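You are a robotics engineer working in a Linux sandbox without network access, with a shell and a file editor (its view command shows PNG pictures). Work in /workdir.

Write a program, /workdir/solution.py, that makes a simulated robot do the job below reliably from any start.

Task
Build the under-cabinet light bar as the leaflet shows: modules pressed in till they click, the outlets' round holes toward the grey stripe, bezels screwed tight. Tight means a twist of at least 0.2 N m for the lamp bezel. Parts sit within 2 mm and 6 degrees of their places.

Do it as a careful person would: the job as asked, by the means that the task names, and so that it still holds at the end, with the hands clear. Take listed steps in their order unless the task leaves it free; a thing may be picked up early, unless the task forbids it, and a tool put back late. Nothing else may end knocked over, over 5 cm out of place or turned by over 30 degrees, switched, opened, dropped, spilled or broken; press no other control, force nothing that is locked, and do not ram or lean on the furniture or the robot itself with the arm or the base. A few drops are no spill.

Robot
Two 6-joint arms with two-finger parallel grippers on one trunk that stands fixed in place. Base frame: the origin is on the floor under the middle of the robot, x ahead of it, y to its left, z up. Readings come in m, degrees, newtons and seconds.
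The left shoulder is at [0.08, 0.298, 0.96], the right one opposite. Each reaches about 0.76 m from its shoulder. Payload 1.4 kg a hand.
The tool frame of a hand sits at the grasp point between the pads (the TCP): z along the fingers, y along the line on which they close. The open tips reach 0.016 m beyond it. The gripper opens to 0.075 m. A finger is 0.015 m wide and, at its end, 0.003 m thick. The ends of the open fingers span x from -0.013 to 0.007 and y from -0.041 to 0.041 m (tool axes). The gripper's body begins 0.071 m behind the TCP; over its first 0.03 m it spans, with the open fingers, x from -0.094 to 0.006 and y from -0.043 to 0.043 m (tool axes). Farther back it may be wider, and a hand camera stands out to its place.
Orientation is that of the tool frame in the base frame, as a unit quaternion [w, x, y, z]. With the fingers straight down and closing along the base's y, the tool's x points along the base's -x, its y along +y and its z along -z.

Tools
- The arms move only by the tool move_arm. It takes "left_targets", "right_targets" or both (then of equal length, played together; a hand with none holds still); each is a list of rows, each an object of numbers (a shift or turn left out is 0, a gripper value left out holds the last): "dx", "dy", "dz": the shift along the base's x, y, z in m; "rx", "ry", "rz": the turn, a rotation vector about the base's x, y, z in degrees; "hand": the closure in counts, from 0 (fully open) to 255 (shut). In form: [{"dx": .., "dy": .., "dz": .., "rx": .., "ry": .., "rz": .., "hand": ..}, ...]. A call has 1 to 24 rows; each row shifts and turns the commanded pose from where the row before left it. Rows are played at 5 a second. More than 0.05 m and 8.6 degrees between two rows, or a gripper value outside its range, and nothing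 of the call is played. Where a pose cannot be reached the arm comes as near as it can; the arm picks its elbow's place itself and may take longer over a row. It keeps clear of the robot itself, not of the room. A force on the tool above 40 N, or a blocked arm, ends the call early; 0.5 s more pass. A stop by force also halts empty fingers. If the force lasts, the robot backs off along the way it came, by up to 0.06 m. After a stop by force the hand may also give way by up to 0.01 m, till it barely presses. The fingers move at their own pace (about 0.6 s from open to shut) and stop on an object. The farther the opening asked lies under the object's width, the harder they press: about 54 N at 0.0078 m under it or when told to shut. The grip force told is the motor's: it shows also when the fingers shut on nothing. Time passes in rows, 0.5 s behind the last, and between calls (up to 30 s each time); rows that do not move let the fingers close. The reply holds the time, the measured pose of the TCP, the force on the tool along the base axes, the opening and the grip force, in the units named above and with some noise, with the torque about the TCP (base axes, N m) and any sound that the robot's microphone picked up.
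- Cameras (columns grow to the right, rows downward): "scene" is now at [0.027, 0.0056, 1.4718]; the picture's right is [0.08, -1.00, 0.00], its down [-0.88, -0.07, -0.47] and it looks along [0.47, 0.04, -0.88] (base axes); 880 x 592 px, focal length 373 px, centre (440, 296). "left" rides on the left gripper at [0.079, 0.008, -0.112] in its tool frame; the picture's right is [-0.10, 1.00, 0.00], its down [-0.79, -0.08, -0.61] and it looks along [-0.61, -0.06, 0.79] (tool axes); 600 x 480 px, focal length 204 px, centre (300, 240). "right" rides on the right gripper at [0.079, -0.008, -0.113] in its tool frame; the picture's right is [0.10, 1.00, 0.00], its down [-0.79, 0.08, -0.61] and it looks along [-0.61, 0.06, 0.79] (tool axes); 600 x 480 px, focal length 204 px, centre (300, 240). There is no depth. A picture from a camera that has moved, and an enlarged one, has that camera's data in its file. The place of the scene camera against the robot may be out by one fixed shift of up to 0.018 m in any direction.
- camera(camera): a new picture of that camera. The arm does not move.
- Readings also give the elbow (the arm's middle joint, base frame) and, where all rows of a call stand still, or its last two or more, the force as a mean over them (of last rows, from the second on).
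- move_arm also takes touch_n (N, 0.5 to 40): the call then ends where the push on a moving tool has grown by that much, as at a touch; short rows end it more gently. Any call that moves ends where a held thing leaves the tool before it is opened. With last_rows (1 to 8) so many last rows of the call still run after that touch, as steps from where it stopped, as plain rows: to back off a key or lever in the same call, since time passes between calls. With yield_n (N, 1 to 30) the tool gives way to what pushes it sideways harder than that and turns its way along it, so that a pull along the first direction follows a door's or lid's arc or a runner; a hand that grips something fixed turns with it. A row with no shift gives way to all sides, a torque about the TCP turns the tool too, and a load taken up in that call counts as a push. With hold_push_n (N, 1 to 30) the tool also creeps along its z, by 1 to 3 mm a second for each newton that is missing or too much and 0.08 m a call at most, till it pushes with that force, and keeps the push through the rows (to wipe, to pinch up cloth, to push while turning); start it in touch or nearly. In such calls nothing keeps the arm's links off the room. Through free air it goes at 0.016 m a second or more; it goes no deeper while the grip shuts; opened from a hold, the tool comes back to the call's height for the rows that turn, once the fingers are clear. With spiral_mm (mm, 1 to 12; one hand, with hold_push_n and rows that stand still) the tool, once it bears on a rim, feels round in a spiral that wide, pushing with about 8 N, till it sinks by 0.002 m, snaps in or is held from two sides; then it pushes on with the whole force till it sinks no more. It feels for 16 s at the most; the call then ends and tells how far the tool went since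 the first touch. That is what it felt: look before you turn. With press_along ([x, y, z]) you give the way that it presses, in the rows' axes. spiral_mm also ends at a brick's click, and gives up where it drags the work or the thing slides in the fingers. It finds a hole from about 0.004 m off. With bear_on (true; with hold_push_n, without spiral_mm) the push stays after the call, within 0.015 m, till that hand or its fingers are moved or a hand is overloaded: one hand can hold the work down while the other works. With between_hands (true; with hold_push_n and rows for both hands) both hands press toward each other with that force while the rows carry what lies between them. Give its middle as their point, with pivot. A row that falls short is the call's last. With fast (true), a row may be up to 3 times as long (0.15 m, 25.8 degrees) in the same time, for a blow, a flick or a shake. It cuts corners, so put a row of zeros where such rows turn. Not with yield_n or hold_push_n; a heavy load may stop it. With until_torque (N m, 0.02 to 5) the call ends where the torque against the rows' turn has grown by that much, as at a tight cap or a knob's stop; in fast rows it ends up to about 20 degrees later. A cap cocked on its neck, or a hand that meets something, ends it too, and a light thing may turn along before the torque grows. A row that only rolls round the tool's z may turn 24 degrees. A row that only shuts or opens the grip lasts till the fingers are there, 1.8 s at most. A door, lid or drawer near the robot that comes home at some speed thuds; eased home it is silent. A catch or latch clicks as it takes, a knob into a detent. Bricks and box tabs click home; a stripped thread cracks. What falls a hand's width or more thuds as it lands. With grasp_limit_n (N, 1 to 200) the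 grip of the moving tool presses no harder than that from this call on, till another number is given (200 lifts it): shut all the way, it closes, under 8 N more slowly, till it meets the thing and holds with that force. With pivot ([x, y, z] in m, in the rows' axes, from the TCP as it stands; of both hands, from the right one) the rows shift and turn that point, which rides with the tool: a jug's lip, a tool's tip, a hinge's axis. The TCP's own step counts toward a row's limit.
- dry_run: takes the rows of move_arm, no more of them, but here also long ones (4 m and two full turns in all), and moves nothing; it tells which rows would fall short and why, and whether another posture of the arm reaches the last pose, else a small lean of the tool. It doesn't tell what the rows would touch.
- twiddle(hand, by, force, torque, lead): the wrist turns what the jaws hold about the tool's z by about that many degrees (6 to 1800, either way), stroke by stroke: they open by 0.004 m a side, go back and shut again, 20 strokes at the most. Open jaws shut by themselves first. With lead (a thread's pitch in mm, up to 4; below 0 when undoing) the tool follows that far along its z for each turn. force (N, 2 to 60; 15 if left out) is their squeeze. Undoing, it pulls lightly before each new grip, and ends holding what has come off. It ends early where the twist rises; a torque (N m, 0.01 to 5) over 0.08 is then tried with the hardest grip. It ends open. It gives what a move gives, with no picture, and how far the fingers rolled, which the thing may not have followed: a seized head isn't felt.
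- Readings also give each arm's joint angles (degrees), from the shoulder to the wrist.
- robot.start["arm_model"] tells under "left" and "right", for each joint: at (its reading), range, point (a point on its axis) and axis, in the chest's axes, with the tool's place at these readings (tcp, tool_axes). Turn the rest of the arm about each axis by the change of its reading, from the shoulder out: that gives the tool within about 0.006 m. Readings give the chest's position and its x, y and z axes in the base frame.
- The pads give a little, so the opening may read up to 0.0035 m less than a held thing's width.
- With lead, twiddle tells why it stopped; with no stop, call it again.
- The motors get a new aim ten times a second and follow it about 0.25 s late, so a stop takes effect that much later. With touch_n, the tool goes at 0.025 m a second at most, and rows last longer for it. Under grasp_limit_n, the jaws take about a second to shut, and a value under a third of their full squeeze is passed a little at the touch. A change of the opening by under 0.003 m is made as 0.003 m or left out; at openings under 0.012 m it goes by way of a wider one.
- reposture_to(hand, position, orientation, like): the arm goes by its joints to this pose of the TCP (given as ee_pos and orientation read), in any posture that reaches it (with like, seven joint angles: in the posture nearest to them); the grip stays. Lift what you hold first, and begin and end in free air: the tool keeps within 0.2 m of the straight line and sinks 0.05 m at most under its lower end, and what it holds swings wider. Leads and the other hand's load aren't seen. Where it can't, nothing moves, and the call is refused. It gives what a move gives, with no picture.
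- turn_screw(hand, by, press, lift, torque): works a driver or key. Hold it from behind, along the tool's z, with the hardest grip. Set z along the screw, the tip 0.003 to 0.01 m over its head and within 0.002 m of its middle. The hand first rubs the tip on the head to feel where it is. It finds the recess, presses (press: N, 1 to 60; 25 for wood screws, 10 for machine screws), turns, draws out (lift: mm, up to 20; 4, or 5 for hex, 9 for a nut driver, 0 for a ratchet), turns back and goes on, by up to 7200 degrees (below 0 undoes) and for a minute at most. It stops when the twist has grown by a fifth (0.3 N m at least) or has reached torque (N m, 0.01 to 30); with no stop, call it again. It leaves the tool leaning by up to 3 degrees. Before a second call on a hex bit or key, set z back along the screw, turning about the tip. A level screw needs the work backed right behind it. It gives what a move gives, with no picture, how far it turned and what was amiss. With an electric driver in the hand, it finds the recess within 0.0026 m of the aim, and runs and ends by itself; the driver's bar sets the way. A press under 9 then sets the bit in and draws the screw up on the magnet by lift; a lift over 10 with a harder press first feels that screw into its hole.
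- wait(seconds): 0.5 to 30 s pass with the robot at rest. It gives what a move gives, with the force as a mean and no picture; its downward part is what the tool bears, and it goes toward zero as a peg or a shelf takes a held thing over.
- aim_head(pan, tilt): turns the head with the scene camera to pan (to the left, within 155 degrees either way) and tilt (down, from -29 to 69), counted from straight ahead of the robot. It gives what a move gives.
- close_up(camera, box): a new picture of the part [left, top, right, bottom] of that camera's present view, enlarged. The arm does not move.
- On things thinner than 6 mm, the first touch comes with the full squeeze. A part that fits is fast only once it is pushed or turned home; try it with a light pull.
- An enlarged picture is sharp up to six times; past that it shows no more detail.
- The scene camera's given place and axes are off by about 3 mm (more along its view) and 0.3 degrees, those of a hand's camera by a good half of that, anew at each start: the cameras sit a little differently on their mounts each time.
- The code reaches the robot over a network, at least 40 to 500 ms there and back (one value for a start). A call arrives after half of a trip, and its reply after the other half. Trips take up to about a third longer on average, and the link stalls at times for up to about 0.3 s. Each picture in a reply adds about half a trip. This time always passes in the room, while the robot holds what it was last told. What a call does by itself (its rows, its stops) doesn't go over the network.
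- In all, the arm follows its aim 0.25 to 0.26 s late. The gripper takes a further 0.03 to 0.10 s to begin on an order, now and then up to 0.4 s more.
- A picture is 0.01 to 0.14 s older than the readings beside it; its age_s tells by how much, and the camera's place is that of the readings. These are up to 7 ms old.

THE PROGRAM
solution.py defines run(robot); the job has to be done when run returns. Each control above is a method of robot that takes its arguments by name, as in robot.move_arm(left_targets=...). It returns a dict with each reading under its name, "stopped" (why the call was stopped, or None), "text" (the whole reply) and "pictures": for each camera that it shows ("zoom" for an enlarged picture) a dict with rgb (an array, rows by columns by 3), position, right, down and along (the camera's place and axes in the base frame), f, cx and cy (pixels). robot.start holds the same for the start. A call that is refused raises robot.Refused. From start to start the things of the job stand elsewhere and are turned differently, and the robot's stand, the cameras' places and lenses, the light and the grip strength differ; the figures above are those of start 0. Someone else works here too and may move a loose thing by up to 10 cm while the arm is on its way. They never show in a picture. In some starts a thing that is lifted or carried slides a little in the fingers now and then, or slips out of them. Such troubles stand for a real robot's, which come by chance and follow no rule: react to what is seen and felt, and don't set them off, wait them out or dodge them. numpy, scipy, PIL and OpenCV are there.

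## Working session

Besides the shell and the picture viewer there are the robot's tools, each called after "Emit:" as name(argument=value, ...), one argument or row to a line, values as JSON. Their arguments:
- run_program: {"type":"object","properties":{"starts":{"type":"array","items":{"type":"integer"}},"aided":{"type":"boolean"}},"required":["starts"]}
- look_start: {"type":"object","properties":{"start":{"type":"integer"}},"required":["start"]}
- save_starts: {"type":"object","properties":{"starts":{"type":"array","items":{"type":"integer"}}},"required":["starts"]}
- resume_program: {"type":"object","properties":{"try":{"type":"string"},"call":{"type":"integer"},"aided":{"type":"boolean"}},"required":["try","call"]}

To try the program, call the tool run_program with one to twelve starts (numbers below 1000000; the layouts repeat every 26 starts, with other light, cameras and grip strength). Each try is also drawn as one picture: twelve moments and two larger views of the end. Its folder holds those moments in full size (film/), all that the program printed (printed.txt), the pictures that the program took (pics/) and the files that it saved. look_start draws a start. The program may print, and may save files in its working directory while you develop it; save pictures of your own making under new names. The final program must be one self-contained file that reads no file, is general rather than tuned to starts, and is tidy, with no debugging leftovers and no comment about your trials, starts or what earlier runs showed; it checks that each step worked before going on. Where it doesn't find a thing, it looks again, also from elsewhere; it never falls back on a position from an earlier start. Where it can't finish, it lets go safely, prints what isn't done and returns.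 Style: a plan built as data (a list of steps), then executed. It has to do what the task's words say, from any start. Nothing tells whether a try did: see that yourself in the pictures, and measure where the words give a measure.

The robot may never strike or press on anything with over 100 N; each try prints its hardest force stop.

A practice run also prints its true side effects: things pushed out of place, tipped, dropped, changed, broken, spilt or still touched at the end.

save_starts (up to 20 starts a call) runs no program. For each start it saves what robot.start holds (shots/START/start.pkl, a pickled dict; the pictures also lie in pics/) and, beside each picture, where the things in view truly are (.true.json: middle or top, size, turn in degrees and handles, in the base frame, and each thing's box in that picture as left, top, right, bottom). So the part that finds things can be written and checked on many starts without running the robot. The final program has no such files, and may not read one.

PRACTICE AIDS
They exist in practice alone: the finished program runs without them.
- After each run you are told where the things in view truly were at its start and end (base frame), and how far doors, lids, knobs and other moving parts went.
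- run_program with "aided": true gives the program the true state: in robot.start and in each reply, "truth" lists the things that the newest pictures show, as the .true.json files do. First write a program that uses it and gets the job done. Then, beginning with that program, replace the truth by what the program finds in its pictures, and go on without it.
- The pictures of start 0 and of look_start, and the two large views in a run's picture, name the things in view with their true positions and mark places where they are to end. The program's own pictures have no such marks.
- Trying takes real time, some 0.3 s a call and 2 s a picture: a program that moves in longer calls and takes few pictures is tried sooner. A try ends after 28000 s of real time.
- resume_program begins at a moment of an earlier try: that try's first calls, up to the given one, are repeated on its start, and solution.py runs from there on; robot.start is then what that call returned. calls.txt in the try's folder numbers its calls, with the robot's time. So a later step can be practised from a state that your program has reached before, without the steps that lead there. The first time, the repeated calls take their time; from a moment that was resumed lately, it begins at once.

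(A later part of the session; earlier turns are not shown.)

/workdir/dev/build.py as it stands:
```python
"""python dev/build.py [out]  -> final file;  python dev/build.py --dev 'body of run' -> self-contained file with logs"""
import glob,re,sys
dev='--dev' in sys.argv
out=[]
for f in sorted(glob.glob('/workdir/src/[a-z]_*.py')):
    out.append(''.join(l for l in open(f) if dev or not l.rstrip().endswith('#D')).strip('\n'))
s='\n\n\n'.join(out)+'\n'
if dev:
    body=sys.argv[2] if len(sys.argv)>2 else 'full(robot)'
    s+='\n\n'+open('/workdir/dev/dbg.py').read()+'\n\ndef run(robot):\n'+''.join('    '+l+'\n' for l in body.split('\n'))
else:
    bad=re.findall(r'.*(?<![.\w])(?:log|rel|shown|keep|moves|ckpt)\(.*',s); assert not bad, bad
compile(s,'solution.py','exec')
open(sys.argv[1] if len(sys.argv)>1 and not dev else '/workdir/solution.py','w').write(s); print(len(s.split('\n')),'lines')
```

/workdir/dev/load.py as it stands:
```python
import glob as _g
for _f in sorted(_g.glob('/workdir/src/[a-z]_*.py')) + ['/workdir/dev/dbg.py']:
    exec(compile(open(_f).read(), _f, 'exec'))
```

```bash
cd /workdir && cat src/i_handler.py
```

```text
# ---------------------------------------------------------------- taking up and setting down

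GRIP = {"cover": 40, "reflector": 25, "lens": 25, "bezel": 25}
FULL_GRIP = 200


def squeezed(form, held):
    """Where a part ends up in the tool frame once the pads have squared and centred it."""
    closing = held[1, :3] * (1, 1, 0)
    if form not in ROUND:
        closing[0 if form in ONE_WAY else abs(closing[:2]).argmin()] = 0
    swing = np.cross(held[:3, :3] @ unit(closing), (0, 1, 0))
    rotation = rot(unit(swing) * math.asin(min(1.0, norm(swing)))) @ held[:3, :3]
    pinch = np.array([0, 0, PINCH_HEIGHT[form] + 4]) * MM
    return frame(apply(held, pinch) * (1, 0, 1) - rotation @ pinch, rotation)


def likeliest_form(tracker, picture, part):
    """The form and pose that account for the most edges; what was thought so far counts a little more."""
    view, options = overhead([picture], tracker.camera(picture)), []
    blockers = [(tracker.built, inverse(view.read) @ tracker.bar(), 1 * MM)]
    for _, guess in [(0, part), *match_forms(view, part.kind, *part.middle[:2], 24, blockers)]:
        probe = tracker.twin()
        probe.follow(WHOLE.get(guess.form, SHAPES[guess.form]), guess.pose, (3, 3, 0.3, 1, 1, 4))
        share = probe.fit([picture], "part", 6, least=0.3)
        merit = (share - 1 / 3) * probe.edges(picture, "part")[:, 7].sum()
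        log("  examine", guess.form, rel(guess.pose)[[0, 1, 5]], "%.2f %.2f %.1f" % (_, share, merit))  #D
        options.append((merit * (1.1 if guess.form == part.form else 1) + 5 * (guess is part), guess.form, probe.part()))
    return max(options, key=lambda option: option[0])[1:]


class Handler(Bench):
    """Takes parts up and sets them down."""

    def __init__(self, robot):
        super().__init__(robot)
        self.held, self.held_gap = None, 0.0

    def sight(self, arm, part):
        """Finds a loose part exactly. Tells whether it lies as was thought."""
        rolls = (0,) if part.form in ROUND else (-6, -3, 0, 3, 6)
        picture, share, _ = self.look(arm, 14, wide=True, rolls=rolls)
        if share < FOUND:
            self.missed.append(part)
            if part.standing:
                part.checked = False
            else:
                self.parts.remove(part)
            raise Trouble(f"the {part.kind} isn't where it was")
        pose = self.tracker.part()
        sense = facing(part.form, picture, self.tracker.seen(picture, "part"))
        log("  sighted", part.form, rel(inverse(part.pose) @ pose), "facing %.2f" % sense)  #D
        moved, part.pose = norm(pose[:3, 3] - part.pose[:3, 3]), pose
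        return part.weigh(sense) and part.sure and moved < 10 * MM

    def watch(self, part):
        unrest = (0.1, 0, 0) if part.standing else (1, 1.5, 1.5) if part.form in FALLS else (3, 4, 4)
        self.tracker.follow(SHAPES[part.form], part.pose, (6, 6, *unrest, 0 if part.form in ROUND else 5))

    def examine(self, arm, part):
        """Tries all the ways in which a part can lie. It is checked once that bears out what was thought."""
        tracker = self.tracker
        tracker.forget()
        tracker.fit([arm.picture()], "bar", 8, least=0.7)
        picture = arm.picture(apply(inverse(tracker.camera(arm.view())), part.middle), 0.07)
        stash(self, part, picture)  #D
        form, pose = likeliest_form(tracker, picture, part)
        part.checked, part.belief = form == part.form, 0.0
        part.form, part.pose = form, upright(*pose[:2, 3], TABLE_Z, yaw_of(pose))

    def inspect(self, part):
        """Looks at a part from close by till it is clear how it lies and which way it faces."""
        axis = part.pose[:3, 1] if part.form == "cover" else None
        for side, pose in itertools.islice(self.viewpoints(part.pose, axis), 5):
            arm = self.call_up(side)
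            arm.spread(OPEN)
            self.travel(arm, pose)
            if not part.checked:
                self.examine(arm, part)
            self.watch(part)
            self.sight(arm, part)
            if part.sure:
                return
        raise Trouble(f"it isn't clear how the {part.kind} lies")

    def take(self, part, grasp):
        """Takes up a part. Returns the arm, or nothing if the part turned out to lie otherwise."""
        arm, tracker, form = self.call_up(grasp.side), self.tracker, part.form
        hold = grasp_pose(form, grasp.heading, grasp.tilt, grasp.bank)
        away = turn(2, grasp.heading) @ turn(0, grasp.bank)[:, 2]
        top = height_of(form) - PINCH_HEIGHT[form] * MM
        square = not (grasp.bank or skew_of(form, grasp.heading))

        def tool(up):
            return tracker.part() @ shifted(hold, up * away)

        self.watch(part)
        arm.spread(grasp.opening)
        self.travel(arm, tool(top + 22 * MM))
        if not self.sight(arm, part):
            return None
        self.settle(arm, tool(top + 6 * MM), (4, 2.5, 5))
        arm.go(tool(0), 5 * MM)
        self.look(arm, 3)
        self.settle(arm, tool(0), (3, 3.5, 1.7))
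        if not square:
            arm.shut(6)
        arm.shut(GRIP.get(part.kind, FULL_GRIP))
        log("  shut", "%.1f" % (arm.gap * 1000))  #D
        if not -4.5 * MM < arm.gap - width_of(form, grasp.heading) < 2 * MM:
            part.checked = False
            raise Trouble(f"the fingers didn't get hold of the {part.kind}")
        spread = (1.5, 1.5, 1.5, 1.5, 1.5, 1.5) if square else (6, 4, 4, 4, 8, 4)
        tracker.follow(SHAPES[form], squeezed(form, inverse(arm.pose()) @ tracker.part()), spread, arm.side)
        self.parts.remove(part)
        self.held, self.held_gap = part, arm.gap
        arm.rise(25 * MM)
        self.check_hold(arm, 4 if square else 12)
        return arm

    def settle(self, arm, pose, within):
        """Comes down on a pose till the tool is so near (mm): along the heading, the closing line and upward."""
        axes = np.array([np.cross(pose[:3, 1], (0, 0, 1)), pose[:3, 1], (0, 0, 1)])
        for tries in range(7):
            miss = axes @ (arm.pose() - pose)[:3, 3] / MM
            log("  settle", miss)  #D
            if (abs(miss) < np.array(within) * (1 + 0.2 * max(0, tries - 1))).all():
                return
            if miss[2] < -0.7 * within[2]:
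                arm.go(raised(pose, 8 * MM), 6 * MM, rest=1)
            arm.go(pose, 6 * MM)
        raise Trouble(f"the {arm.side} hand doesn't come to rest where it should")

    def find_held(self, arm, span=4):
        """Finds how the part lies in the fingers now, and tells whether that worked."""
        if self.look(arm, span)[1] >= 0.55:
            return True
        self.tracker.loosen(PART_STATE, (5, 5, 5, 6, 6, 6))
        return self.look(arm, 14, rolls=(-10, 0, 10))[1] >= FOUND

    def check_hold(self, arm, span=4):
        if arm.gap < self.held_gap - 5 * MM or not self.find_held(arm, span):
            raise Trouble(f"the {self.held.kind} isn't in the fingers as it should be")

    def tool_for(self, pose):
        """The tool's pose that gives the held part this one."""
        return pose @ inverse(self.tracker.part())

    def release(self, arm, by=9 * MM):
        """Lets go; the tracker goes on following the part."""
        tracker = self.tracker
        arm.relax()
        pose = arm.pose() @ tracker.part()
        arm.spread(min(OPEN, arm.gap + by))
        tracker.follow(tracker.shape, pose, (1.5, 1.5, 1.5, 2, 2, 2))
        self.held = None

    def set_down(self, arm, place):
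        part, tracker = self.held, self.tracker
        self.travel(arm, self.tool_for(raised(place, 16 * MM)))
        tracker.loosen(PART_STATE, np.ones(6))
        self.find_held(arm)
        arm.go(self.tool_for(raised(place, 3 * MM)), 4 * MM, rest=1)
        arm.bear([(self.tool_for(place), force * DOWN) for force in (1, 2, 3)], tracker.part()[:3, 3], rest=2)
        self.release(arm, OPENING[part.form] * MM - arm.gap)
        pose = tracker.part()
        log("  set down", rel(inverse(place) @ pose))  #D
        if lean_of(place) > 45:
            then = FALLS[part.form].then
            pose = pose @ SHAPES[part.form].rest @ inverse(SHAPES[then].rest)
            part.form, part.checked = then, False
        part.pose = upright(*pose[:2, 3], TABLE_Z, yaw_of(pose))
        self.parts.append(part)
        arm.rise(TABLE_Z + height_of(part.form) + 31 * MM - arm.pose()[2, 3])

    def put_by(self, arm, step):
        """Sets the held part down where it can be taken up well; a fallen one turned, if this hold allows it."""
        room, bar, form, held = self.room(), self.tracker.bar(), self.held.form, self.tracker.part()
        if form in FALLS:
            costs, places = turn_costs(room, arm.side, form, bar, inverse(held)[None])
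            log("  turn cost %.1f" % costs.min(initial=NOWHERE))  #D
            if costs.min(initial=NOWHERE) < NOWHERE:
                return self.set_down(arm, places[costs.argmin()])
        cost, place = choose_spot(room, bar, arm.side, form, held, onward_costs(room, step, form, bar))
        if cost >= NOWHERE:
            raise Trouble(f"there is no room to set the {step.kind} down")
        return self.set_down(arm, place)

    def choose(self, step):
        """The part that suits a step best, and the grasp for it."""
        bar, options = self.tracker.bar(), []
        for part in self.parts:
            if part.kind == step.kind:
                room = self.room(without=part)
                grasp = choose_grasp(room, part.form, part.pose, onward_costs(room, step, part.form, bar))
                options.append((grasp.cost - 6 * part.pose[1, 3], part, grasp))
        if not options:
            raise Trouble(f"no {step.kind} was found")
        _, part, grasp = min(options, key=lambda option: option[0])
        log("choose", part.form, rel(part.pose)[[0, 1, 5]], grasp.side, np.array([grasp.cost, grasp.opening * 1000, *grasp[3:]]))  #D
        return part, grasp

    def draw_nearer(self, part):
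        """Lays the shut fingers on a part that can't be grasped where it is, and draws it toward the robot."""
        cost, side, touch, shift = choose_drag(self.room(without=part), part.form, part.pose)
        log("drag", side, "%.1f" % cost, rel(touch), shift * 1000)  #D
        if cost >= NOWHERE / 2:
            raise Trouble(f"the {part.kind} is out of reach")
        arm, place = self.call_up(side), part.pose[:3, 3]
        arm.spread(0)
        self.watch(part)
        self.travel(arm, raised(touch, 25 * MM))
        self.sight(arm, part)
        touch = shifted(touch, self.tracker.part()[:3, 3] - place)
        self.settle(arm, raised(touch, 8 * MM), (4, 3, 5))
        arm.go(touch, 3 * MM, rest=0)
        arm.bear([(raised(touch, -2 * MM), force * DOWN) for force in (1, 2, 3)], TIP, rest=2)
        log("  touch", (arm.pose() - touch)[:3, 3] * 1000)  #D
        way = arm.line(shifted(touch, shift + 2 * MM * DOWN), step=3 * MM)
        arm.play(arm.rows(way, TIP, 3.5 * DOWN + 1.5 * unit(shift)) + [{}] * 2)
        log("  drawn", (arm.pose() - touch)[:3, 3] * 1000)  #D
        arm.relax()
        arm.rise(35 * MM)
        self.survey()

    def go_for(self, part, grasp):
        """Does what comes next to get a part into a hand. Returns the arm once it holds the part."""
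        if not part.sure:
            return self.inspect(part)
        return self.draw_nearer(part) if grasp.cost >= NOWHERE else self.take(part, grasp)

    def hemmed_in(self):
        """The parts that could later be reached only close over loosely stacked ones, with grasps for now."""
        bar, anyhow = self.tracker.bar(), dict.fromkeys(SIDES, 0)
        for part in self.parts:
            if part.pose[0, 3] > bar[0, 3] and part.form in (*LOOSE, "bezel"):
                now, later = (choose_grasp(room, part.form, part.pose, anyhow)
                              for room in (self.room(part), self.room(part, [(STACKS, bar)])))
                if now.cost >= NOWHERE or later.cost > now.cost + 2.5:
                    log("gather", part.kind, rel(part.pose)[:2], now.cost, later.cost)  #D
                    yield part, now

    def gather(self, steps):
        """Brings the hemmed-in parts before the housing."""
        for _ in range(12):
            part, grasp = next(self.hemmed_in(), (None, None))
            if part is None:
                return
            if arm := self.go_for(part, grasp):
                self.put_by(arm, next(step for step in reversed(steps) if step.kind == part.kind))

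    def fetch(self, step):
        """Gets a part into a hand such that it can be fitted. Returns the arm and the seat, turned to suit."""
        for _ in range(16):
            part, grasp = self.choose(step)
            arm = self.go_for(part, grasp)
            if arm is None:
                continue
            if part.form in FALLS:
                self.put_by(arm, step)
                continue
            folds = SYMMETRY[step.kind]
            turns = np.array([upright(0, 0, 0, 360 * k / folds) for k in range(folds)])
            poses = turns @ inverse(self.tracker.part())
            costs = mount_costs(self.room(), arm.side, step, self.tracker.bar(), poses)
            log("  mount cost %.1f" % costs.min(), "held", rel(inverse(grasp_pose(step.kind, grasp.heading - skew_of(step.kind, grasp.heading), grasp.tilt)) @ inverse(self.tracker.part())))  #D
            allowed = DETOUR + (grasp.tilt / 30) ** 2 + 1 + 3 * part.set_downs
            deep = apply(inverse(self.tracker.part()), TIP)[2] < LOWEST_PINCH.get(step.kind, 0) * MM
            if costs.min() < allowed and not (deep or grasp.bank or skew_of(step.kind, grasp.heading)):
                return arm, step.seat @ turns[costs.argmin()]
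            self.put_by(arm, step)
            part.set_downs += 1
        raise Trouble(f"no good hold on the {step.kind} was found")
```

```bash
cd /workdir && cat src/j_fitter.py
```

```text
# ---------------------------------------------------------------- fitting

SIDE_PUSHES = (1.6, 2.3, 3.0, 3.7, 4.4)
NUDGES = [(0, 0), (0, 0), (-1.5, 1.5), (-1.5, -1.5), (1.5, 0), (-2.5, 0)]
PRESSES = (8, 12, 16, 19, 22, 25, 28, 31, 34)
FEEL = 3.0
TIGHT = 0.3


class Astray(Trouble):
    """A part that was let go isn't in its seat."""


class Fitter(Handler):
    """Fits parts to the housing."""

    @property
    def clicks(self):
        return sum(arm.clicks for arm in self.arms.values())

    def offset(self, arm, seat):
        """The followed part's pose in its seat's axes."""
        tracker = self.tracker
        if tracker.holder == "bar":
            return inverse(seat) @ tracker.part()
        return inverse(tracker.bar() @ seat) @ arm.pose() @ tracker.part()

    def depth(self, arm, seat):
        """How many mm the part still has to sink."""
        return self.offset(arm, seat)[2, 3] / MM

    def within(self, arm, seat, depth, aside=2.5, lean=5):
        """Whether the part is over its seat and no more than so many mm short of it."""
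        offset = self.offset(arm, seat)
        near = -3 * MM < offset[2, 3] < depth * MM and norm(offset[:2, 3]) < aside * MM and lean_of(offset) < lean
        return near and self.tracker.shape is not None

    def look_at_work(self, arm, span=4):
        """Finds the housing and the followed part in one look."""
        tracker = self.tracker
        tracker.loosen(BAR_STATE, NUDGED)
        tracker.loosen(PART_STATE, np.ones(6) * bool(self.held))
        picture, part, housing = self.look(arm, span, wide=True)
        if housing < HOUSING_FOUND:
            raise Trouble("the housing isn't where it was")
        if self.held and part < 0.55:
            self.check_hold(arm)
        elif self.held and self.held.kind == "outlet" and facing("outlet", picture, tracker.seen(picture, "part")) < -0.4:
            raise Trouble("the outlet faces the wrong way")
        return part

    def approach(self, arm, pose):
        if norm((arm.pose() - pose)[:2, 3]) > 15 * MM or apart(arm.pose(), pose)[1] > 12:
            self.travel(arm, pose)
        else:
            arm.go(pose, 6 * MM)

    def still_lies(self, arm, seat, base, others):
        """Tells, with the next part in hand, whether the loose part that it is to cover is in its seat."""
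        tracker = self.tracker
        self.travel(arm, self.tool_for(raised(tracker.bar() @ seat, (ENTRIES[self.held.kind].height + 42) * MM)))
        self.look_at_work(arm)
        probe = tracker.twin()
        probe.built = assembled(others).joined(tracker.shape, inverse(tracker.bar()) @ arm.pose() @ tracker.part())
        probe.follow(SHAPES[base.kind], base.seat, (1, 1, 0.7, 1.5, 1.5, 0), "bar")
        picture = arm.picture(apply(probe.seen(arm.view(), "part"), (0, 0, 0)), 0.04)
        share = probe.fit([picture], "part", 2, least=FOUND)
        offset = inverse(base.seat) @ probe.part()
        led = colours(picture, probe.seen(picture, "bar") @ upright(*base.seat[:2, 3], 0), patch((-4, 4), (-4, 4), 20.6))
        yellow = np.median(tint(led, np.zeros(3))[2])
        shown(probe, [picture], share, 0, False)  #D
        log("  beneath", base.kind, "%.2f yellow %.2f" % (share, yellow), rel(offset))  #D
        covered = base.kind == "reflector" or yellow < 0.22
        return covered and share >= FOUND and norm(offset[:3, 3]) < 2.5 * MM and lean_of(offset) < 5

    def lean_in(self, arm, kind, seat, nudge):
        """Dips one edge of the part into its seat, slides it till it meets the wall, and rights it."""
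        tracker, entry = self.tracker, ENTRIES[kind]
        axes = tracker.bar()[:3, :3]
        lead, inboard = outward(arm.side, tracker.bar() @ seat), np.zeros(3)
        if kind in MODULES:
            lead = axes @ unit(np.sign(lead @ axes) * (1, 1, 0))
        if kind == "cover":
            lead, inboard = axes[:, 0] * np.sign(axes[0, 0]), -np.sign(seat[1, 3]) * axes[:, 1]
        aside = (nudge[0] * lead + nudge[1] * np.cross((0, 0, 1), lead) * (kind != "cover")) * MM

        def tool(lean, back, up, out=0.0):
            pose = raised(tracker.bar() @ seat, entry.height * MM)
            pose = tipped(pose[:3, 3] + lead * entry.reach * MM, lead, lean * LEAN * np.sign(entry.reach)) @ pose
            return self.tool_for(shifted(pose, aside - (back * lead + up * DOWN + out * inboard) * MM))

        def bear(*keys):
            arm.bear(keys, tracker.part()[:3, 3])
            log("  bear", rel(inverse(frame(rotation=seat[:3, :3].T)) @ self.offset(arm, seat) @ frame(rotation=seat[:3, :3].T)), np.round(keys[-1][1], 1))  #D
            return (tool(1, -1, -2) - arm.pose())[:3, 3] * (1, 1, 0) / MM, self.depth(arm, seat)

        self.approach(arm, tool(1, entry.back, 14, 4))
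        self.look_at_work(arm)
        arm.go(tool(1, entry.back, 4, 4), 3 * MM)
        hug = 1.8 * inboard
        if kind == "cover":
            self.settle(arm, tool(1, entry.back, 2.5, 3), (2.5, 2.5, 2))
            arm.play(arm.rows(arm.line(tool(1, entry.back, 2.5)), tracker.part()[:3, 3], hug) + [{}] * 2)
        else:
            arm.go(tool(1, entry.back, -2), 2 * MM, rest=0)
        left, dipped = bear(*[(tool(1, entry.back, -2), hug + share * FEEL * DOWN) for share in (0.3, 0.6, 1)])
        push = 0 * lead
        for strength in SIDE_PUSHES:
            before = left @ lead
            push = lead if kind == "cover" else unit(left + lead * max(1, 4 - before))
            left, depth = bear((tool(1, 0, -2), hug + strength * push + FEEL * DOWN))
            if depth < dipped - 2.5 or left @ lead < -1.2:
                push = 0 * lead
                break
            if depth < dipped - 0.6 and before - 0.5 < left @ lead < 1.5:
                break
        bear(*[(tool(lean, 0, -2), hug + 1.2 * push + FEEL * DOWN) for lean in (0.67, 0.33, 0)])

    def sink(self, arm, kind, seat, rock=0.0):
        """Lets the part down as far as it goes easily, rocking it by so many degrees."""
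        floor, before = ENTRIES[kind].floor, np.inf
        while floor + 1 < self.depth(arm, seat) < before - 0.7:
            before = self.depth(arm, seat)
            pose = raised(self.tracker.bar() @ seat, max(floor, before - 4) * MM)
            ways = [tipped(pose[:3, 3], turn(2, 90 * k)[0], rock) for k in range(4 if rock else 1)] + [np.eye(4)]
            arm.bear([(self.tool_for(way @ pose), (FEEL + 1 + rock) * DOWN) for way in ways], self.tracker.part()[:3, 3])
            log("  sunk", rel(self.offset(arm, seat)), rock)  #D
        arm.relax()
        self.look_at_work(arm)
        log("  in?", rel(self.offset(arm, seat)))  #D

    def insert(self, arm, kind, seat):
        """Brings the held part well into its seat."""
        entry = ENTRIES[kind]
        for nudge in NUDGES:
            self.lean_in(arm, kind, seat, nudge)
            self.sink(arm, kind, seat)
            if not self.within(arm, seat, entry.inside) and self.within(arm, seat, entry.height + 2):
                self.sink(arm, kind, seat, rock=2.5)
            if self.within(arm, seat, entry.inside):
                return
            arm.rise((entry.height + 8 - self.depth(arm, seat)) * MM, 4 * MM)
        raise Trouble(f"the {kind} doesn't go into its seat")

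    def press(self, arm, pose, point, most=PRESSES[-1]):
        """Pushes down harder and harder till there is a click or the arm can do no more."""
        arm.lag[:] = 0
        push, clicks = FEEL * DOWN, self.clicks
        for force in PRESSES:
            harder = arm.firm_push(pose, point, force)
            if self.clicks > clicks or force > most or harder is None:
                break
            if not arm.bear([(pose, (push + harder) / 2), (pose, harder)], point, 2, may_stop=True):
                return
            push = harder
            log("  press", force, push, arm.reply[arm.side + "_ft_force"], (arm.pose() - pose)[:3, 3] * 1000, self.clicks)  #D
        arm.bear([(pose, share * push) for share in (0.6, 0.3, 0)], point, 2)

    def push_home(self, arm, kind, seat, up, most):
        """Presses a part that stands in its seat, so many mm short of home, with the fingertips."""
        tracker, gap = self.tracker, {"cover": 0, "lamp": 24 * MM}.get(kind, 27 * MM)
        top = {"cover": 30, "lamp": 15.6}.get(kind, 32) * MM
        tip, room = np.array([5, 0, 15.5]) * MM, self.room()
        headings = np.arange(0, 360, 10 if kind in ROUND else 90 if kind in MODULES else 180)
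        angles = np.array(list(itertools.product(headings, np.arange(3, 46, 3))))
        poses = np.array([frame((0, 0, top) - attitude(*pair) @ tip, attitude(*pair)) for pair in angles])
        costs = room.cost(arm.side, raised(tracker.bar() @ seat, 4 * MM) @ poses, gap) + (angles[:, 1] / 20) ** 2
        if costs.min() >= NOWHERE:
            raise Trouble(f"the {kind} can't be pressed")

        def tool(height):
            return raised(tracker.bar() @ seat, height * MM) @ poses[costs.argmin()]

        arm.spread(gap)
        self.approach(arm, tool(up + 16))
        self.look_at_work(arm)
        self.settle(arm, tool(up + 5), (3, 1.5, 3))
        arm.go(tool(up), 3 * MM, rest=0)
        for height in np.arange(up, -2, -2):
            arm.bear([(tool(max(0, height)), 4 * DOWN)], tip)
        log("  tips on", angles[costs.argmin()], (arm.pose() - tool(0))[:3, 3] * 1000)  #D
        self.press(arm, tool(0), tip, most)
        arm.rise(30 * MM)

    def inspect_seat(self, arm, kind, seat, play, good, up=0.0, strict=False):
        """Tells whether a part that was let go is no more than so many mm (good) short of its seat.

        Play is how far it can lie off (mm, degrees). In doubt it is looked at from other sides too;
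        if it isn't found at all, the tracker stops following it.
        """
        tracker, seen, play = self.tracker, False, np.array(play, float)
        others = (pose for side, pose in self.viewpoints(tracker.bar() @ seat) if side == arm.side)
        for pose in itertools.chain([None], itertools.islice(others, 2)):
            if pose is not None:
                arm.spread(OPEN)
                self.travel(arm, pose)
            if seen:
                tracker.loosen(PART_STATE, play / 2)
            else:
                play *= 1 if pose is None else 1.8
                tracker.follow(SHAPES[kind], raised(seat, up * MM), play, "bar")
            share = self.look_at_work(arm, 2 * max(play[:3]))
            log("  sits", rel(self.offset(arm, seat)))  #D
            if share >= (CLEAR if strict else FOUND) and self.within(arm, seat, good, 1.8, 3 if strict else 5):
                return True
            seen |= share >= FOUND and self.depth(arm, seat) > -3
        if not seen:
            tracker.forget()
        return False

    def slide_on(self, arm, kind, seat):
        self.insert(arm, kind, seat)
        self.release(arm)
        arm.rise(30 * MM)
        arm.spread(50 * MM)

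    def push_flush(self, arm, kind, seat):
        for most in (12, 22, 0):
            if self.inspect_seat(arm, kind, seat, (0.4, 0.6, 6, 1, 1, 0.5), 1.2 if most == 12 else 1.9, 2):
                return
            if not self.within(arm, seat, 20, 3):
                raise Astray("the cover isn't on its rail")
            if most:
                self.push_home(arm, kind, seat, max(0, self.depth(arm, seat)), most)
                arm.spread(50 * MM)
        raise Trouble("the cover doesn't sit flush")

    def press_in(self, arm, kind, seat):
        self.insert(arm, kind, seat)
        if not self.clicks:
            self.press(arm, self.tool_for(self.tracker.bar() @ seat), self.tracker.part()[:3, 3])
        self.release(arm, 8 * MM)
        arm.rise(30 * MM)

    def click_home(self, arm, kind, seat):
        sits = self.inspect_seat(arm, kind, seat, (0.5, 0.5, 3, 1, 1, 0.5), 5)
        if not sits and not self.clicks:
            raise Astray(f"the {kind} isn't down in its seat")
        if sits and (not self.clicks or self.depth(arm, seat) > 2.5):
            self.push_home(arm, kind, seat, max(1, self.depth(arm, seat)), 22 if self.clicks else PRESSES[-1])
        if not self.clicks:
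            raise Trouble(f"the {kind} hasn't clicked")

    def lay_in(self, arm, kind, seat):
        self.insert(arm, kind, seat)
        arm.bear([(self.tool_for(self.tracker.bar() @ seat), FEEL * DOWN)], self.tracker.part()[:3, 3], 2)
        self.release(arm)
        arm.rise(25 * MM)

    def put_over(self, arm, kind, seat, aside=2.5):
        """Lowers the held part straight till it rests, and lets go."""
        tracker, entry = self.tracker, ENTRIES[kind]

        def above(height):
            return self.tool_for(raised(tracker.bar() @ seat, height * MM))

        for _ in range(4):
            self.approach(arm, above(entry.height + 16))
            self.look_at_work(arm)
            self.settle(arm, above(entry.height + 2), (2, 2, 3))
            arm.go(above(entry.floor + 2), 3 * MM, rest=0)
            arm.bear([(above(entry.floor), force * DOWN) for force in (1, 2, 3)], tracker.part()[:3, 3], 2)
            arm.relax()
            self.look_at_work(arm)
            log("  on?", rel(self.offset(arm, seat)))  #D
            if self.within(arm, seat, entry.inside, aside):
                return self.release(arm, 15 * MM)
            arm.go(above(entry.height + 6), 4 * MM)
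        raise Trouble(f"the {kind} doesn't go onto its seat")

    def lay_on(self, arm, kind, seat):
        self.put_over(arm, kind, seat, 3.5)
        arm.rise(12 * MM)
        self.line_up(arm, seat)

    def swing(self, arm, place, hold):
        """Turns the open fingers round a place on the housing, till they have this pose in its axes."""
        place = self.tracker.bar() @ place
        back = yaw_of(arm.pose() @ inverse(place @ hold))
        angles = np.linspace(back, 0, 2 + int(abs(back) / 7))
        arm.follow([arm.wanted(place @ upright(0, 0, 0, angle) @ hold) for angle in angles])

    def line_up(self, arm, seat):
        """Shuts the fingers lightly round a lamp and what lies on it, from two sides, to set them in line."""
        tracker, place, opening = self.tracker, upright(*seat[:2, 3], 3 * MM), 58 * MM

        def tool(hold, up=0):
            return raised(tracker.bar() @ place, up * MM) @ hold

        headings, tilt = choose_stroke(self.room(), arm.side, "lamp", tracker.bar() @ place, opening)
        first, second = sorted((grasp_pose("lamp", heading, tilt) for heading in headings[:16][[0, -1]]),
                               key=lambda hold: apart(arm.pose(), tool(hold))[1])
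        log("  line up", headings[0], headings[-1], tilt)  #D
        tracker.follow(tracker.shape, seat, (2, 2, 2, 4, 4, 0), "bar")
        arm.spread(opening)
        self.approach(arm, tool(first, 36))
        self.look_at_work(arm)
        self.settle(arm, tool(first, 27), (3, 2.5, 4))
        arm.go(tool(first), 5 * MM)
        for hold in (first, second):
            if hold is second:
                self.swing(arm, place, hold)
            self.settle(arm, tool(hold), (3, 2.5, 2.5))
            arm.shut(6)
            log("  pinched %.1f" % (arm.gap * 1000))  #D
            arm.spread(opening)
        arm.rise(45 * MM)

    def check_lying(self, arm, kind, seat):
        for strict in (True, True, False):
            if self.inspect_seat(arm, kind, seat, (2, 2, 2, 4, 4, 0), 1.8, strict=strict):
                return
            if not strict or not self.within(arm, seat, 8, 6, 15):
                raise Astray(f"the {kind} lies askew")
            self.line_up(arm, seat)

    def screw_tight(self, arm, kind, seat):
        tracker, place, opening = self.tracker, upright(*seat[:2, 3], 3 * MM), 70 * MM
        tracker.follow(SHAPES[kind], place, np.zeros(6), "bar")
        headings, tilt = choose_stroke(self.room(), arm.side, kind, tracker.bar() @ place, opening)
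        log("  stroke", headings[0], headings[-1], tilt)  #D

        def tool(heading):
            return tracker.bar() @ place @ grasp_pose(kind, heading, tilt)

        arm.spread(opening)
        if norm(arm.pose()[:3, 3] - tool(0)[:3, 3]) > 25 * MM:
            self.travel(arm, tool(headings[0]))
        turned, stops = 0.0, 0
        while stops < 2:
            self.swing(arm, place, grasp_pose(kind, headings[0], tilt))
            tracker.loosen(BAR_STATE, (1, 1, 0.3))
            share = tracker.fit([arm.picture()], "bar", 6, least=0.6)
            arm.shut(22)
            if turned > 1700 or abs(arm.gap - width_of(kind, 0)) > 3 * MM:
                raise Astray("the bezel doesn't come tight")
            start, point = arm.pose(), inverse(grasp_pose(kind, 0, tilt))[:3, 3]
            rows = arm.rows([arm.wanted(tool(heading)) for heading in headings[1:]], point, FEEL * DOWN)
            ran = arm.play(rows + [{}], may_stop=True, until_torque=TIGHT)
            angle = -yaw_of(arm.pose() @ inverse(start))
            turned, stops = turned + angle, 0 if ran else stops + 1 if angle < 20 else 1
            log("  turned %.0f" % turned, "%.2f" % share, tracker.state[BAR_STATE], "gap %.1f" % (arm.gap * 1000), arm.reply[arm.side + "_ft_torque"], (arm.pose() - tool(headings[-1]))[:3, 3] * 1000)  #D
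            arm.relax()
            arm.spread(opening)
        arm.rise(35 * MM)
        if not self.inspect_seat(arm, kind, seat, (0.5, 0.5, 3, 2, 2, 0), 1.9):
            raise Trouble("the bezel is stiff before it is down")
```

```bash
cd /workdir && cat src/k_main.py dev/dbg.py dev/brief.sh
```

```text
# ---------------------------------------------------------------- the job

MOST_TROUBLES = 9


class Builder(Fitter):
    """Carries out the plan's steps, and picks up again after whatever goes wrong."""

    def __init__(self, robot, plan):
        super().__init__(robot)
        self.plan, self.step = plan, plan[0]
        self.done, self.placed = set(), {}
        self.troubles, self.doubts = collections.Counter(), collections.Counter()
        self.informed = False

    def open_steps(self):
        return [step for step in self.plan if step.name not in self.done]

    def done_steps(self, but=None):
        return [step for step in self.plan if step.name in self.done and step is not but]

    def take_stock(self):
        self.tracker.built = assembled(self.done_steps())
        self.needed = collections.Counter(step.kind for step in self.open_steps() if step.name not in self.placed)

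    def build(self):
        while steps := self.open_steps():
            try:
                if not self.informed:
                    self.regain()
                self.carry_out(steps[0])
                ckpt(self, len(self.done))  #D
            except (Trouble, self.robot.Refused) as trouble:
                print(f"{steps[0].name}: {trouble}")
                self.informed = False
                self.mishaps.append(self.arm.pose())
                self.troubles[steps[0].name] += 1
                if isinstance(trouble, Astray):
                    self.give_up_seat()
                ckpt(self, "t%d" % sum(self.troubles.values()))  #D
                if self.troubles[steps[0].name] >= MOST_TROUBLES:
                    return

    def carry_out(self, step):
        log("=====", step.name)  #D
        self.step = step
        if step.name in self.placed:
            self.return_to(step)
        else:
            for arm in self.arms.values():
                arm.clicks = 0
            if step.kind in ("lamp", "reflector"):
                self.gather(self.plan)
            arm, seat = self.fetch(step)
            if step.base:
                self.check_base(arm, seat, step.base)
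            step.place(self, arm, step.kind, seat)
            self.placed[step.name] = seat
        step.secure(self, self.arm, step.kind, self.placed[step.name])
        del self.placed[step.name]
        self.done.add(step.name)
        self.tracker.forget()
        self.take_stock()

    def check_base(self, arm, seat, base):
        """Takes up the step beneath again, if its part doesn't seem to lie as it was left."""
        if self.doubts[base.name] < 2 and not self.still_lies(arm, seat, base, self.done_steps(but=base)):
            self.doubts[base.name] += 1
            self.done.remove(base.name)
            self.placed[base.name] = base.seat
            raise Trouble(f"the {base.name} needs another look")

    def return_to(self, step):
        """Makes sure that a part that was left in its seat is still there."""
        seat, inside = self.placed[step.name], ENTRIES[step.kind].inside
        side, pose = next(self.viewpoints(self.tracker.bar() @ seat))
        arm = self.call_up(side)
        arm.spread(OPEN)
        self.travel(arm, pose)
        play = (2, 2, inside / 2 + 1, 4, 4, 2)
        if step.kind not in LOOSE and not self.inspect_seat(arm, step.kind, seat, play, inside + 0.5, inside / 3):
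            raise Astray(f"the {step.kind} lies askew")

    def give_up_seat(self):
        """The part is to be taken up again from where it lies."""
        if self.tracker.holder == "bar":
            self.parts.append(Part(self.step.kind, self.tracker.bar() @ self.tracker.part(), checked=True))
        del self.placed[self.step.name]

    def free_hand(self):
        """Lets go of whatever is held where it can't fall, and lifts the hand clear."""
        arm, step = self.arm, self.step
        arm.note(self.robot.wait(seconds=1))
        if self.held and arm.gap < self.held_gap - 5 * MM:
            log("LOST", self.held.kind, rel(arm.pose() @ self.tracker.part()))  #D
            if self.held.kind == step.kind and norm(self.offset(arm, step.seat)[:2, 3]) < 25 * MM:
                self.placed[step.name] = step.seat
            self.held = None
            self.tracker.forget()
        if self.held and self.held.kind == step.kind and self.within(arm, step.seat, ENTRIES[step.kind].inside, 4):
            self.placed[step.name] = step.seat
            self.release(arm)
        elif self.held:
            self.put_by(arm, next(other for other in [step, *self.plan] if other.kind == self.held.kind))
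        else:
            arm.spread(min(OPEN, arm.gap + 8 * MM))
        if arm.pose()[2, 3] < BAR_Z + 0.07:
            arm.rise(30 * MM)

    def regain(self):
        """Frees the hands and finds out anew where everything is."""
        self.free_hand()
        self.take_stock()
        if not self.calibrated:
            self.calibrate()
        self.survey()
        self.informed = True
        if not self.done and not self.troubles: ckpt(self, 0)  #D

    def withdraw(self):
        """Leaves both hands empty and clear of the work."""
        for _ in range(3):
            try:
                self.free_hand()
                if self.calibrated:
                    self.park(self.arm)
                return
            except (Trouble, self.robot.Refused) as trouble:
                print(f"withdrawing: {trouble}")


def make_plan():
    """The leaflet's steps. Seats are in the housing's axes: x away from the grey stripe, y to the left."""
    def seat(y, z, yaw=0):
        return upright(0, y * MM, z * MM, yaw)

    cover, click = (Fitter.slide_on, Fitter.push_flush), (Fitter.press_in, Fitter.click_home)
    plan = [Step("left end cover", "cover", seat(222.75, -30), *cover),
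            Step("right end cover", "cover", seat(-222.75, -30, 180), *cover)]
    modules = [("first outlet", "outlet"), ("second outlet", "outlet"), ("USB module", "usb"), ("switch", "switch")]
    plan += [Step(name, kind, seat(y, -21.2, 180), *click) for (name, kind), y in zip(modules, POCKETS)]
    for kind, z, *how in (("lamp", 0, *click), ("reflector", 16.5, Fitter.lay_in, Fitter.check_lying),
                          ("lens", 23, Fitter.lay_on, Fitter.check_lying),
                          ("bezel", 0, Fitter.put_over, Fitter.screw_tight)):
        bases = plan[-3:] if plan[-1].kind in LOOSE else [None] * 3
        plan += [Step(f"{where} {kind}", kind, seat(y, z), *how, base)
                 for where, y, base in zip(("left", "middle", "right"), SOCKETS, bases)]
    return plan


def run(robot):
    builder = Builder(robot, make_plan())
    builder.build()
    builder.withdraw()
    left = [step.name for step in builder.open_steps()]
    print(f"Not done: {', '.join(left)}." if left else "The light bar is built.")
"""development helpers, exec'd after the sources"""
import pickle, os, time, glob, sys, traceback
np.set_printoptions(suppress=True, linewidth=250, precision=1)
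_dev = {'n': 0, 'robot': None}
def log(*a): print('%4d' % (_dev['robot'].n if _dev['robot'] else 0), *a)
def overlay(tr, picture, whats, up=1.5):
    im = cv2.resize(picture.rgb[:, :, ::-1], None, fx=up, fy=up, interpolation=cv2.INTER_CUBIC)
    for what in whats:
        e = tr.edges(picture, what)
        for u, v in picture.project(e[:, :3]) * up - 0.5:
            cv2.circle(im, (int(u * 16), int(v * 16)), 14, (255, 0, 255) if what == 'part' else (0, 160, 0), -1, cv2.LINE_AA, 4)
    return im
def _name(tag):
    os.makedirs('fits', exist_ok=True); return 'fits/%04d_%s.jpg' % (_dev['robot'].n, tag)
def keep(rgb, tag): cv2.imwrite(_name(tag), rgb[:, :, ::-1], [1, 85])
def shown(tr, pictures, share, housing, wide):
    cv2.imwrite(_name('look'), np.hstack([overlay(tr, p, ['bar', 'part'] if wide else ['part'], 720 / p.size[1]) for p in pictures]), [1, 85])
    log('  look %.2f' % share, tr.state[PART_STATE], *(['bar %.2f' % housing, tr.state[BAR_STATE]] if wide else []))
def rel(T):
    return np.r_[T[:3, 3] * 1000, rotvec(T[:3, :3]) / DEG].round(1)
class Counted:
    def __init__(self, robot, n=0): self.__dict__.update(robot=robot, n=n, time=0); _dev['robot'] = self
    def __getattr__(self, k):
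        v = getattr(self.robot, k)
        if not callable(v) or k == 'Refused': return v
        def call(**a):
            self.__dict__['n'] += 1
            r = v(**a); self.__dict__['time'] = r.get('time_s', self.time)
            for l in r['text'].split('\n'):
                if k == 'move_arm' and not l.startswith(('left_', 'right_', 'left joints', 'right joints', 'chest', 'head', 'time_s', 'truth', 'stops so far')): log('  **', l[:260])
            return r
        return call
def ckpt(cell, name):
    r = cell.robot
    for a in cell.arms.values(): a.reply = {k: v for k, v in a.reply.items() if k != 'pictures'}
    state = dict(n=r.n, start=r.start, tracker=dict(cell.tracker.__dict__), arms={s: {k: v for k, v in a.__dict__.items() if k not in ('robot', 'tracker')} for s, a in cell.arms.items()},
                 cell={k: v for k, v in cell.__dict__.items() if k not in ('robot', 'tracker', 'arms', 'arm', 'plan', 'step')}, side=cell.arm.side, step=cell.step.name)
    class P(pickle.Pickler):
        def persistent_id(self, o):
            if isinstance(o, Shape):
                for k, s in SHAPES.items():
                    if s is o: return ('shape', k)
            if type(o).__name__ in ('Part', 'Shape', 'Picture'): return ('obj', type(o).__name__, id(o), {k: None if k == '_field' else v for k, v in o.__dict__.items()})
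    with open('ck_%s.pkl' % name, 'wb') as f: P(f).dump(state)
    log('CKPT', name, 't=%.0f' % r.time)
    if name == _dev.get('last'): raise SystemExit
def restore(robot, path, Cell=None):
    memo = {}
    class U(pickle.Unpickler):
        def persistent_load(self, p):
            if p[0] == 'shape': return SHAPES[p[1]]
            if p[2] not in memo: memo[p[2]] = object.__new__(globals()[p[1]]); memo[p[2]].__dict__.update(p[3])
            return memo[p[2]]
    state = U(open(path, 'rb')).load()
    r = Counted(robot, state['n']); r.__dict__['start'] = state['start']
    cell = Builder(r, make_plan()); cell.__dict__.update(state['cell']); cell.tracker.__dict__.update(state['tracker'])
    for s, a in cell.arms.items(): a.__dict__.update(state['arms'][s])
    cell.arm = cell.arms[state.get('side', 'left')]
    if 'step' in state: cell.step = next(s for s in cell.plan if s.name == state['step'])
    else:
        k = 18 - sum(cell.needed.values()); cell.done = {s.name for s in cell.plan[:k]}; cell.informed = cell.calibrated = True; cell.take_stock()
    return cell
def truth(robot, *names, camera='scene'):
    for t in robot.camera(camera=camera).get('truth', []):
        if any(n in t['name'] for n in names): log('   T', t['name'], t['centre'], t['yaw'], t['tilt'], {k: v for k, v in t.items() if k not in ('name', 'centre', 'size', 'yaw', 'tilt', 'foot_top_z', 'box')})
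def quiet():
    """keeps the tool's reply short: the log goes to out.txt"""
    sys.stdout = open('out.txt', 'w', buffering=1)
def moves(arm, before, path, rest):
    with open('moves.pkl', 'ab') as f: pickle.dump((_dev['robot'].n, arm.side, before, np.array(path), rest, arm.q, arm.aim, arm.lag, arm.friction), f)
def full(robot, last=None, c=None):
    quiet(); _dev['last'] = last
    try:
        if c is None: c = Builder(Counted(robot), make_plan())
        c.build(); c.withdraw(); log('FINISHED' if not c.open_steps() else 'GAVE UP')
    except SystemExit: pass
    except BaseException:
        print(traceback.format_exc()); ckpt(c, 'end')
    return c
def again(robot, folder, k, last=None):
    return full(robot, last, restore(robot, '/workdir/runs/%s/ck_%s.pkl' % (folder, k)))
def stash(cell, part, picture):
    tr = cell.tracker
    with open('exam_%04d.pkl' % _dev['robot'].n, 'wb') as f:
        pickle.dump(dict(state=tr.state, cov=tr.cov, mounts=tr.mounts, done=[s.name for s in cell.done_steps()], form=part.form, pose=part.pose, camera=picture.camera, hand=picture.hand,
                         data=dict(rgb=picture.rgb, f=picture.f, cx=picture.centre[0], cy=picture.centre[1], position=picture.read[:3, 3], right=picture.read[:3, 0], down=picture.read[:3, 1], along=picture.read[:3, 2])), f)
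# sh dev/brief.sh RUN : the main events of each start
for d in /workdir/runs/$1_start*; do echo "#### $(basename $d)"; grep -v "^ *[0-9]* *\(look\|settle\|bear\|sunk\|sighted\|shut\|mount\|choose\|set down\|in?\|sits\|press\|turned\|stroke\|tips\|on?\|head:\|=====\|calibrated\|beneath\)\|heard: snap\|torque grew\|CKPT\|^    \|^  File" $d/out.txt | cut -c1-${2:-150}; grep CKPT $d/out.txt | awk '{printf "%s:%s@%s ", $3, substr($4,3), $1}'; echo; done
```

```bash
cd /workdir && sed -i 's/(?:log|rel|shown|keep|moves|ckpt)/(?:log|rel|shown|keep|moves|ckpt|stash)/' dev/build.py && python dev/build.py /tmp/final.py && awk 'length>120' /tmp/final.py && python dev/build.py --dev && cat dev/t_plan.py | head -50
```

```text
2585 lines
    return np.ptp(SHAPES[form].corners[:, int(abs(wrap(heading, 180)) < 45 or form in ONE_WAY)]) - 1.4 * MM * ("bezel" in form)
            yield overhead([Picture(side, enlarge(self.robot, side, *box)) for box in boxes], self.tracker.camera(whole))
        options.append((merit * (1.1 if guess.form == part.form else 1) + 5 * (guess is part), guess.form, probe.part()))
        elif self.held and self.held.kind == "outlet" and facing("outlet", picture, tracker.seen(picture, "part")) < -0.4:
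        led = colours(picture, probe.seen(picture, "bar") @ upright(*base.seat[:2, 3], 0), patch((-4, 4), (-4, 4), 20.6))
            arm.bear([(self.tool_for(way @ pose), (FEEL + 1 + rock) * DOWN) for way in ways], self.tracker.part()[:3, 3])
2717 lines
exec(open('/workdir/dev/load.py').read())
import sys
PLAN = make_plan()
rooms = pickle.load(open('/workdir/dev/rooms.pkl', 'rb')); rng = np.random.default_rng(int(sys.argv[1]))
for s, (bar, P, cl, leaf) in enumerate(rooms):
    t = time.time(); cl = cl.astype(np.float32); parts = [Part(k, p) for k, p in P]; built = BAR; msg = []
    if int(sys.argv[1]):
        for p in parts: p.pose = p.pose @ upright(0, 0, 0, rng.uniform(0, 360))
    for step in PLAN:
        def room(but): return Room(cl, [(built, bar), (LEAFLET, leaf)] + [(SHAPES[o.kind], o.pose) for o in parts if o is not but])
        for hop in range(4):
            opts = []
            for p in parts:
                if p.kind == step.kind:
                    r = room(p); on = onward_costs(r, step, p.form, bar); g = choose_grasp(r, p.kind, p.pose, on); opts.append((g.cost - 6 * p.pose[1, 3], id(p), p, g, r, on))
            _, _, p, g, r, on = min(opts)
            if g.cost >= NOWHERE: msg.append('%s:FAIL r%.0f' % (p.kind, 1000 * min(norm(p.pose[:2, 3] - ARM_BASE[a][:2]) for a in SIDES))); break
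            sk = skew_of(p.kind, g.heading); gp = grasp_pose(p.kind, g.heading - sk, g.tilt)
            mc = mount_costs(r, g.side, step, bar, np.array([upright(0, 0, 0, a) @ gp for a in np.arange(SYMMETRY[p.kind]) * 360 / SYMMETRY[p.kind]])).min()
            tag = '%s%s%d' % (p.kind[:3], g.side[0].upper(), g.tilt) + ('[s%d b%d]' % (sk, g.bank) if sk or g.bank else '') + ('(%.0f)' % g.cost if g.cost > 11 else '')
            if mc < DETOUR + (g.tilt / 30) ** 2 + 0.01 and not (sk or g.bank): msg.append(tag + ('m%.0f' % mc if mc > 4 else '')); break
            c, place = choose_spot(r, bar, g.side, p.kind, inverse(gp), on); msg.append(tag + '>' + ('%.0f' % c if c > 6 else ''))
            if place is None: break
            p.pose = place
        parts.remove(p); built = built.joined(SHAPES[step.kind], step.seat)
    print(s, '%.0fs' % (time.time() - t), *msg)
```

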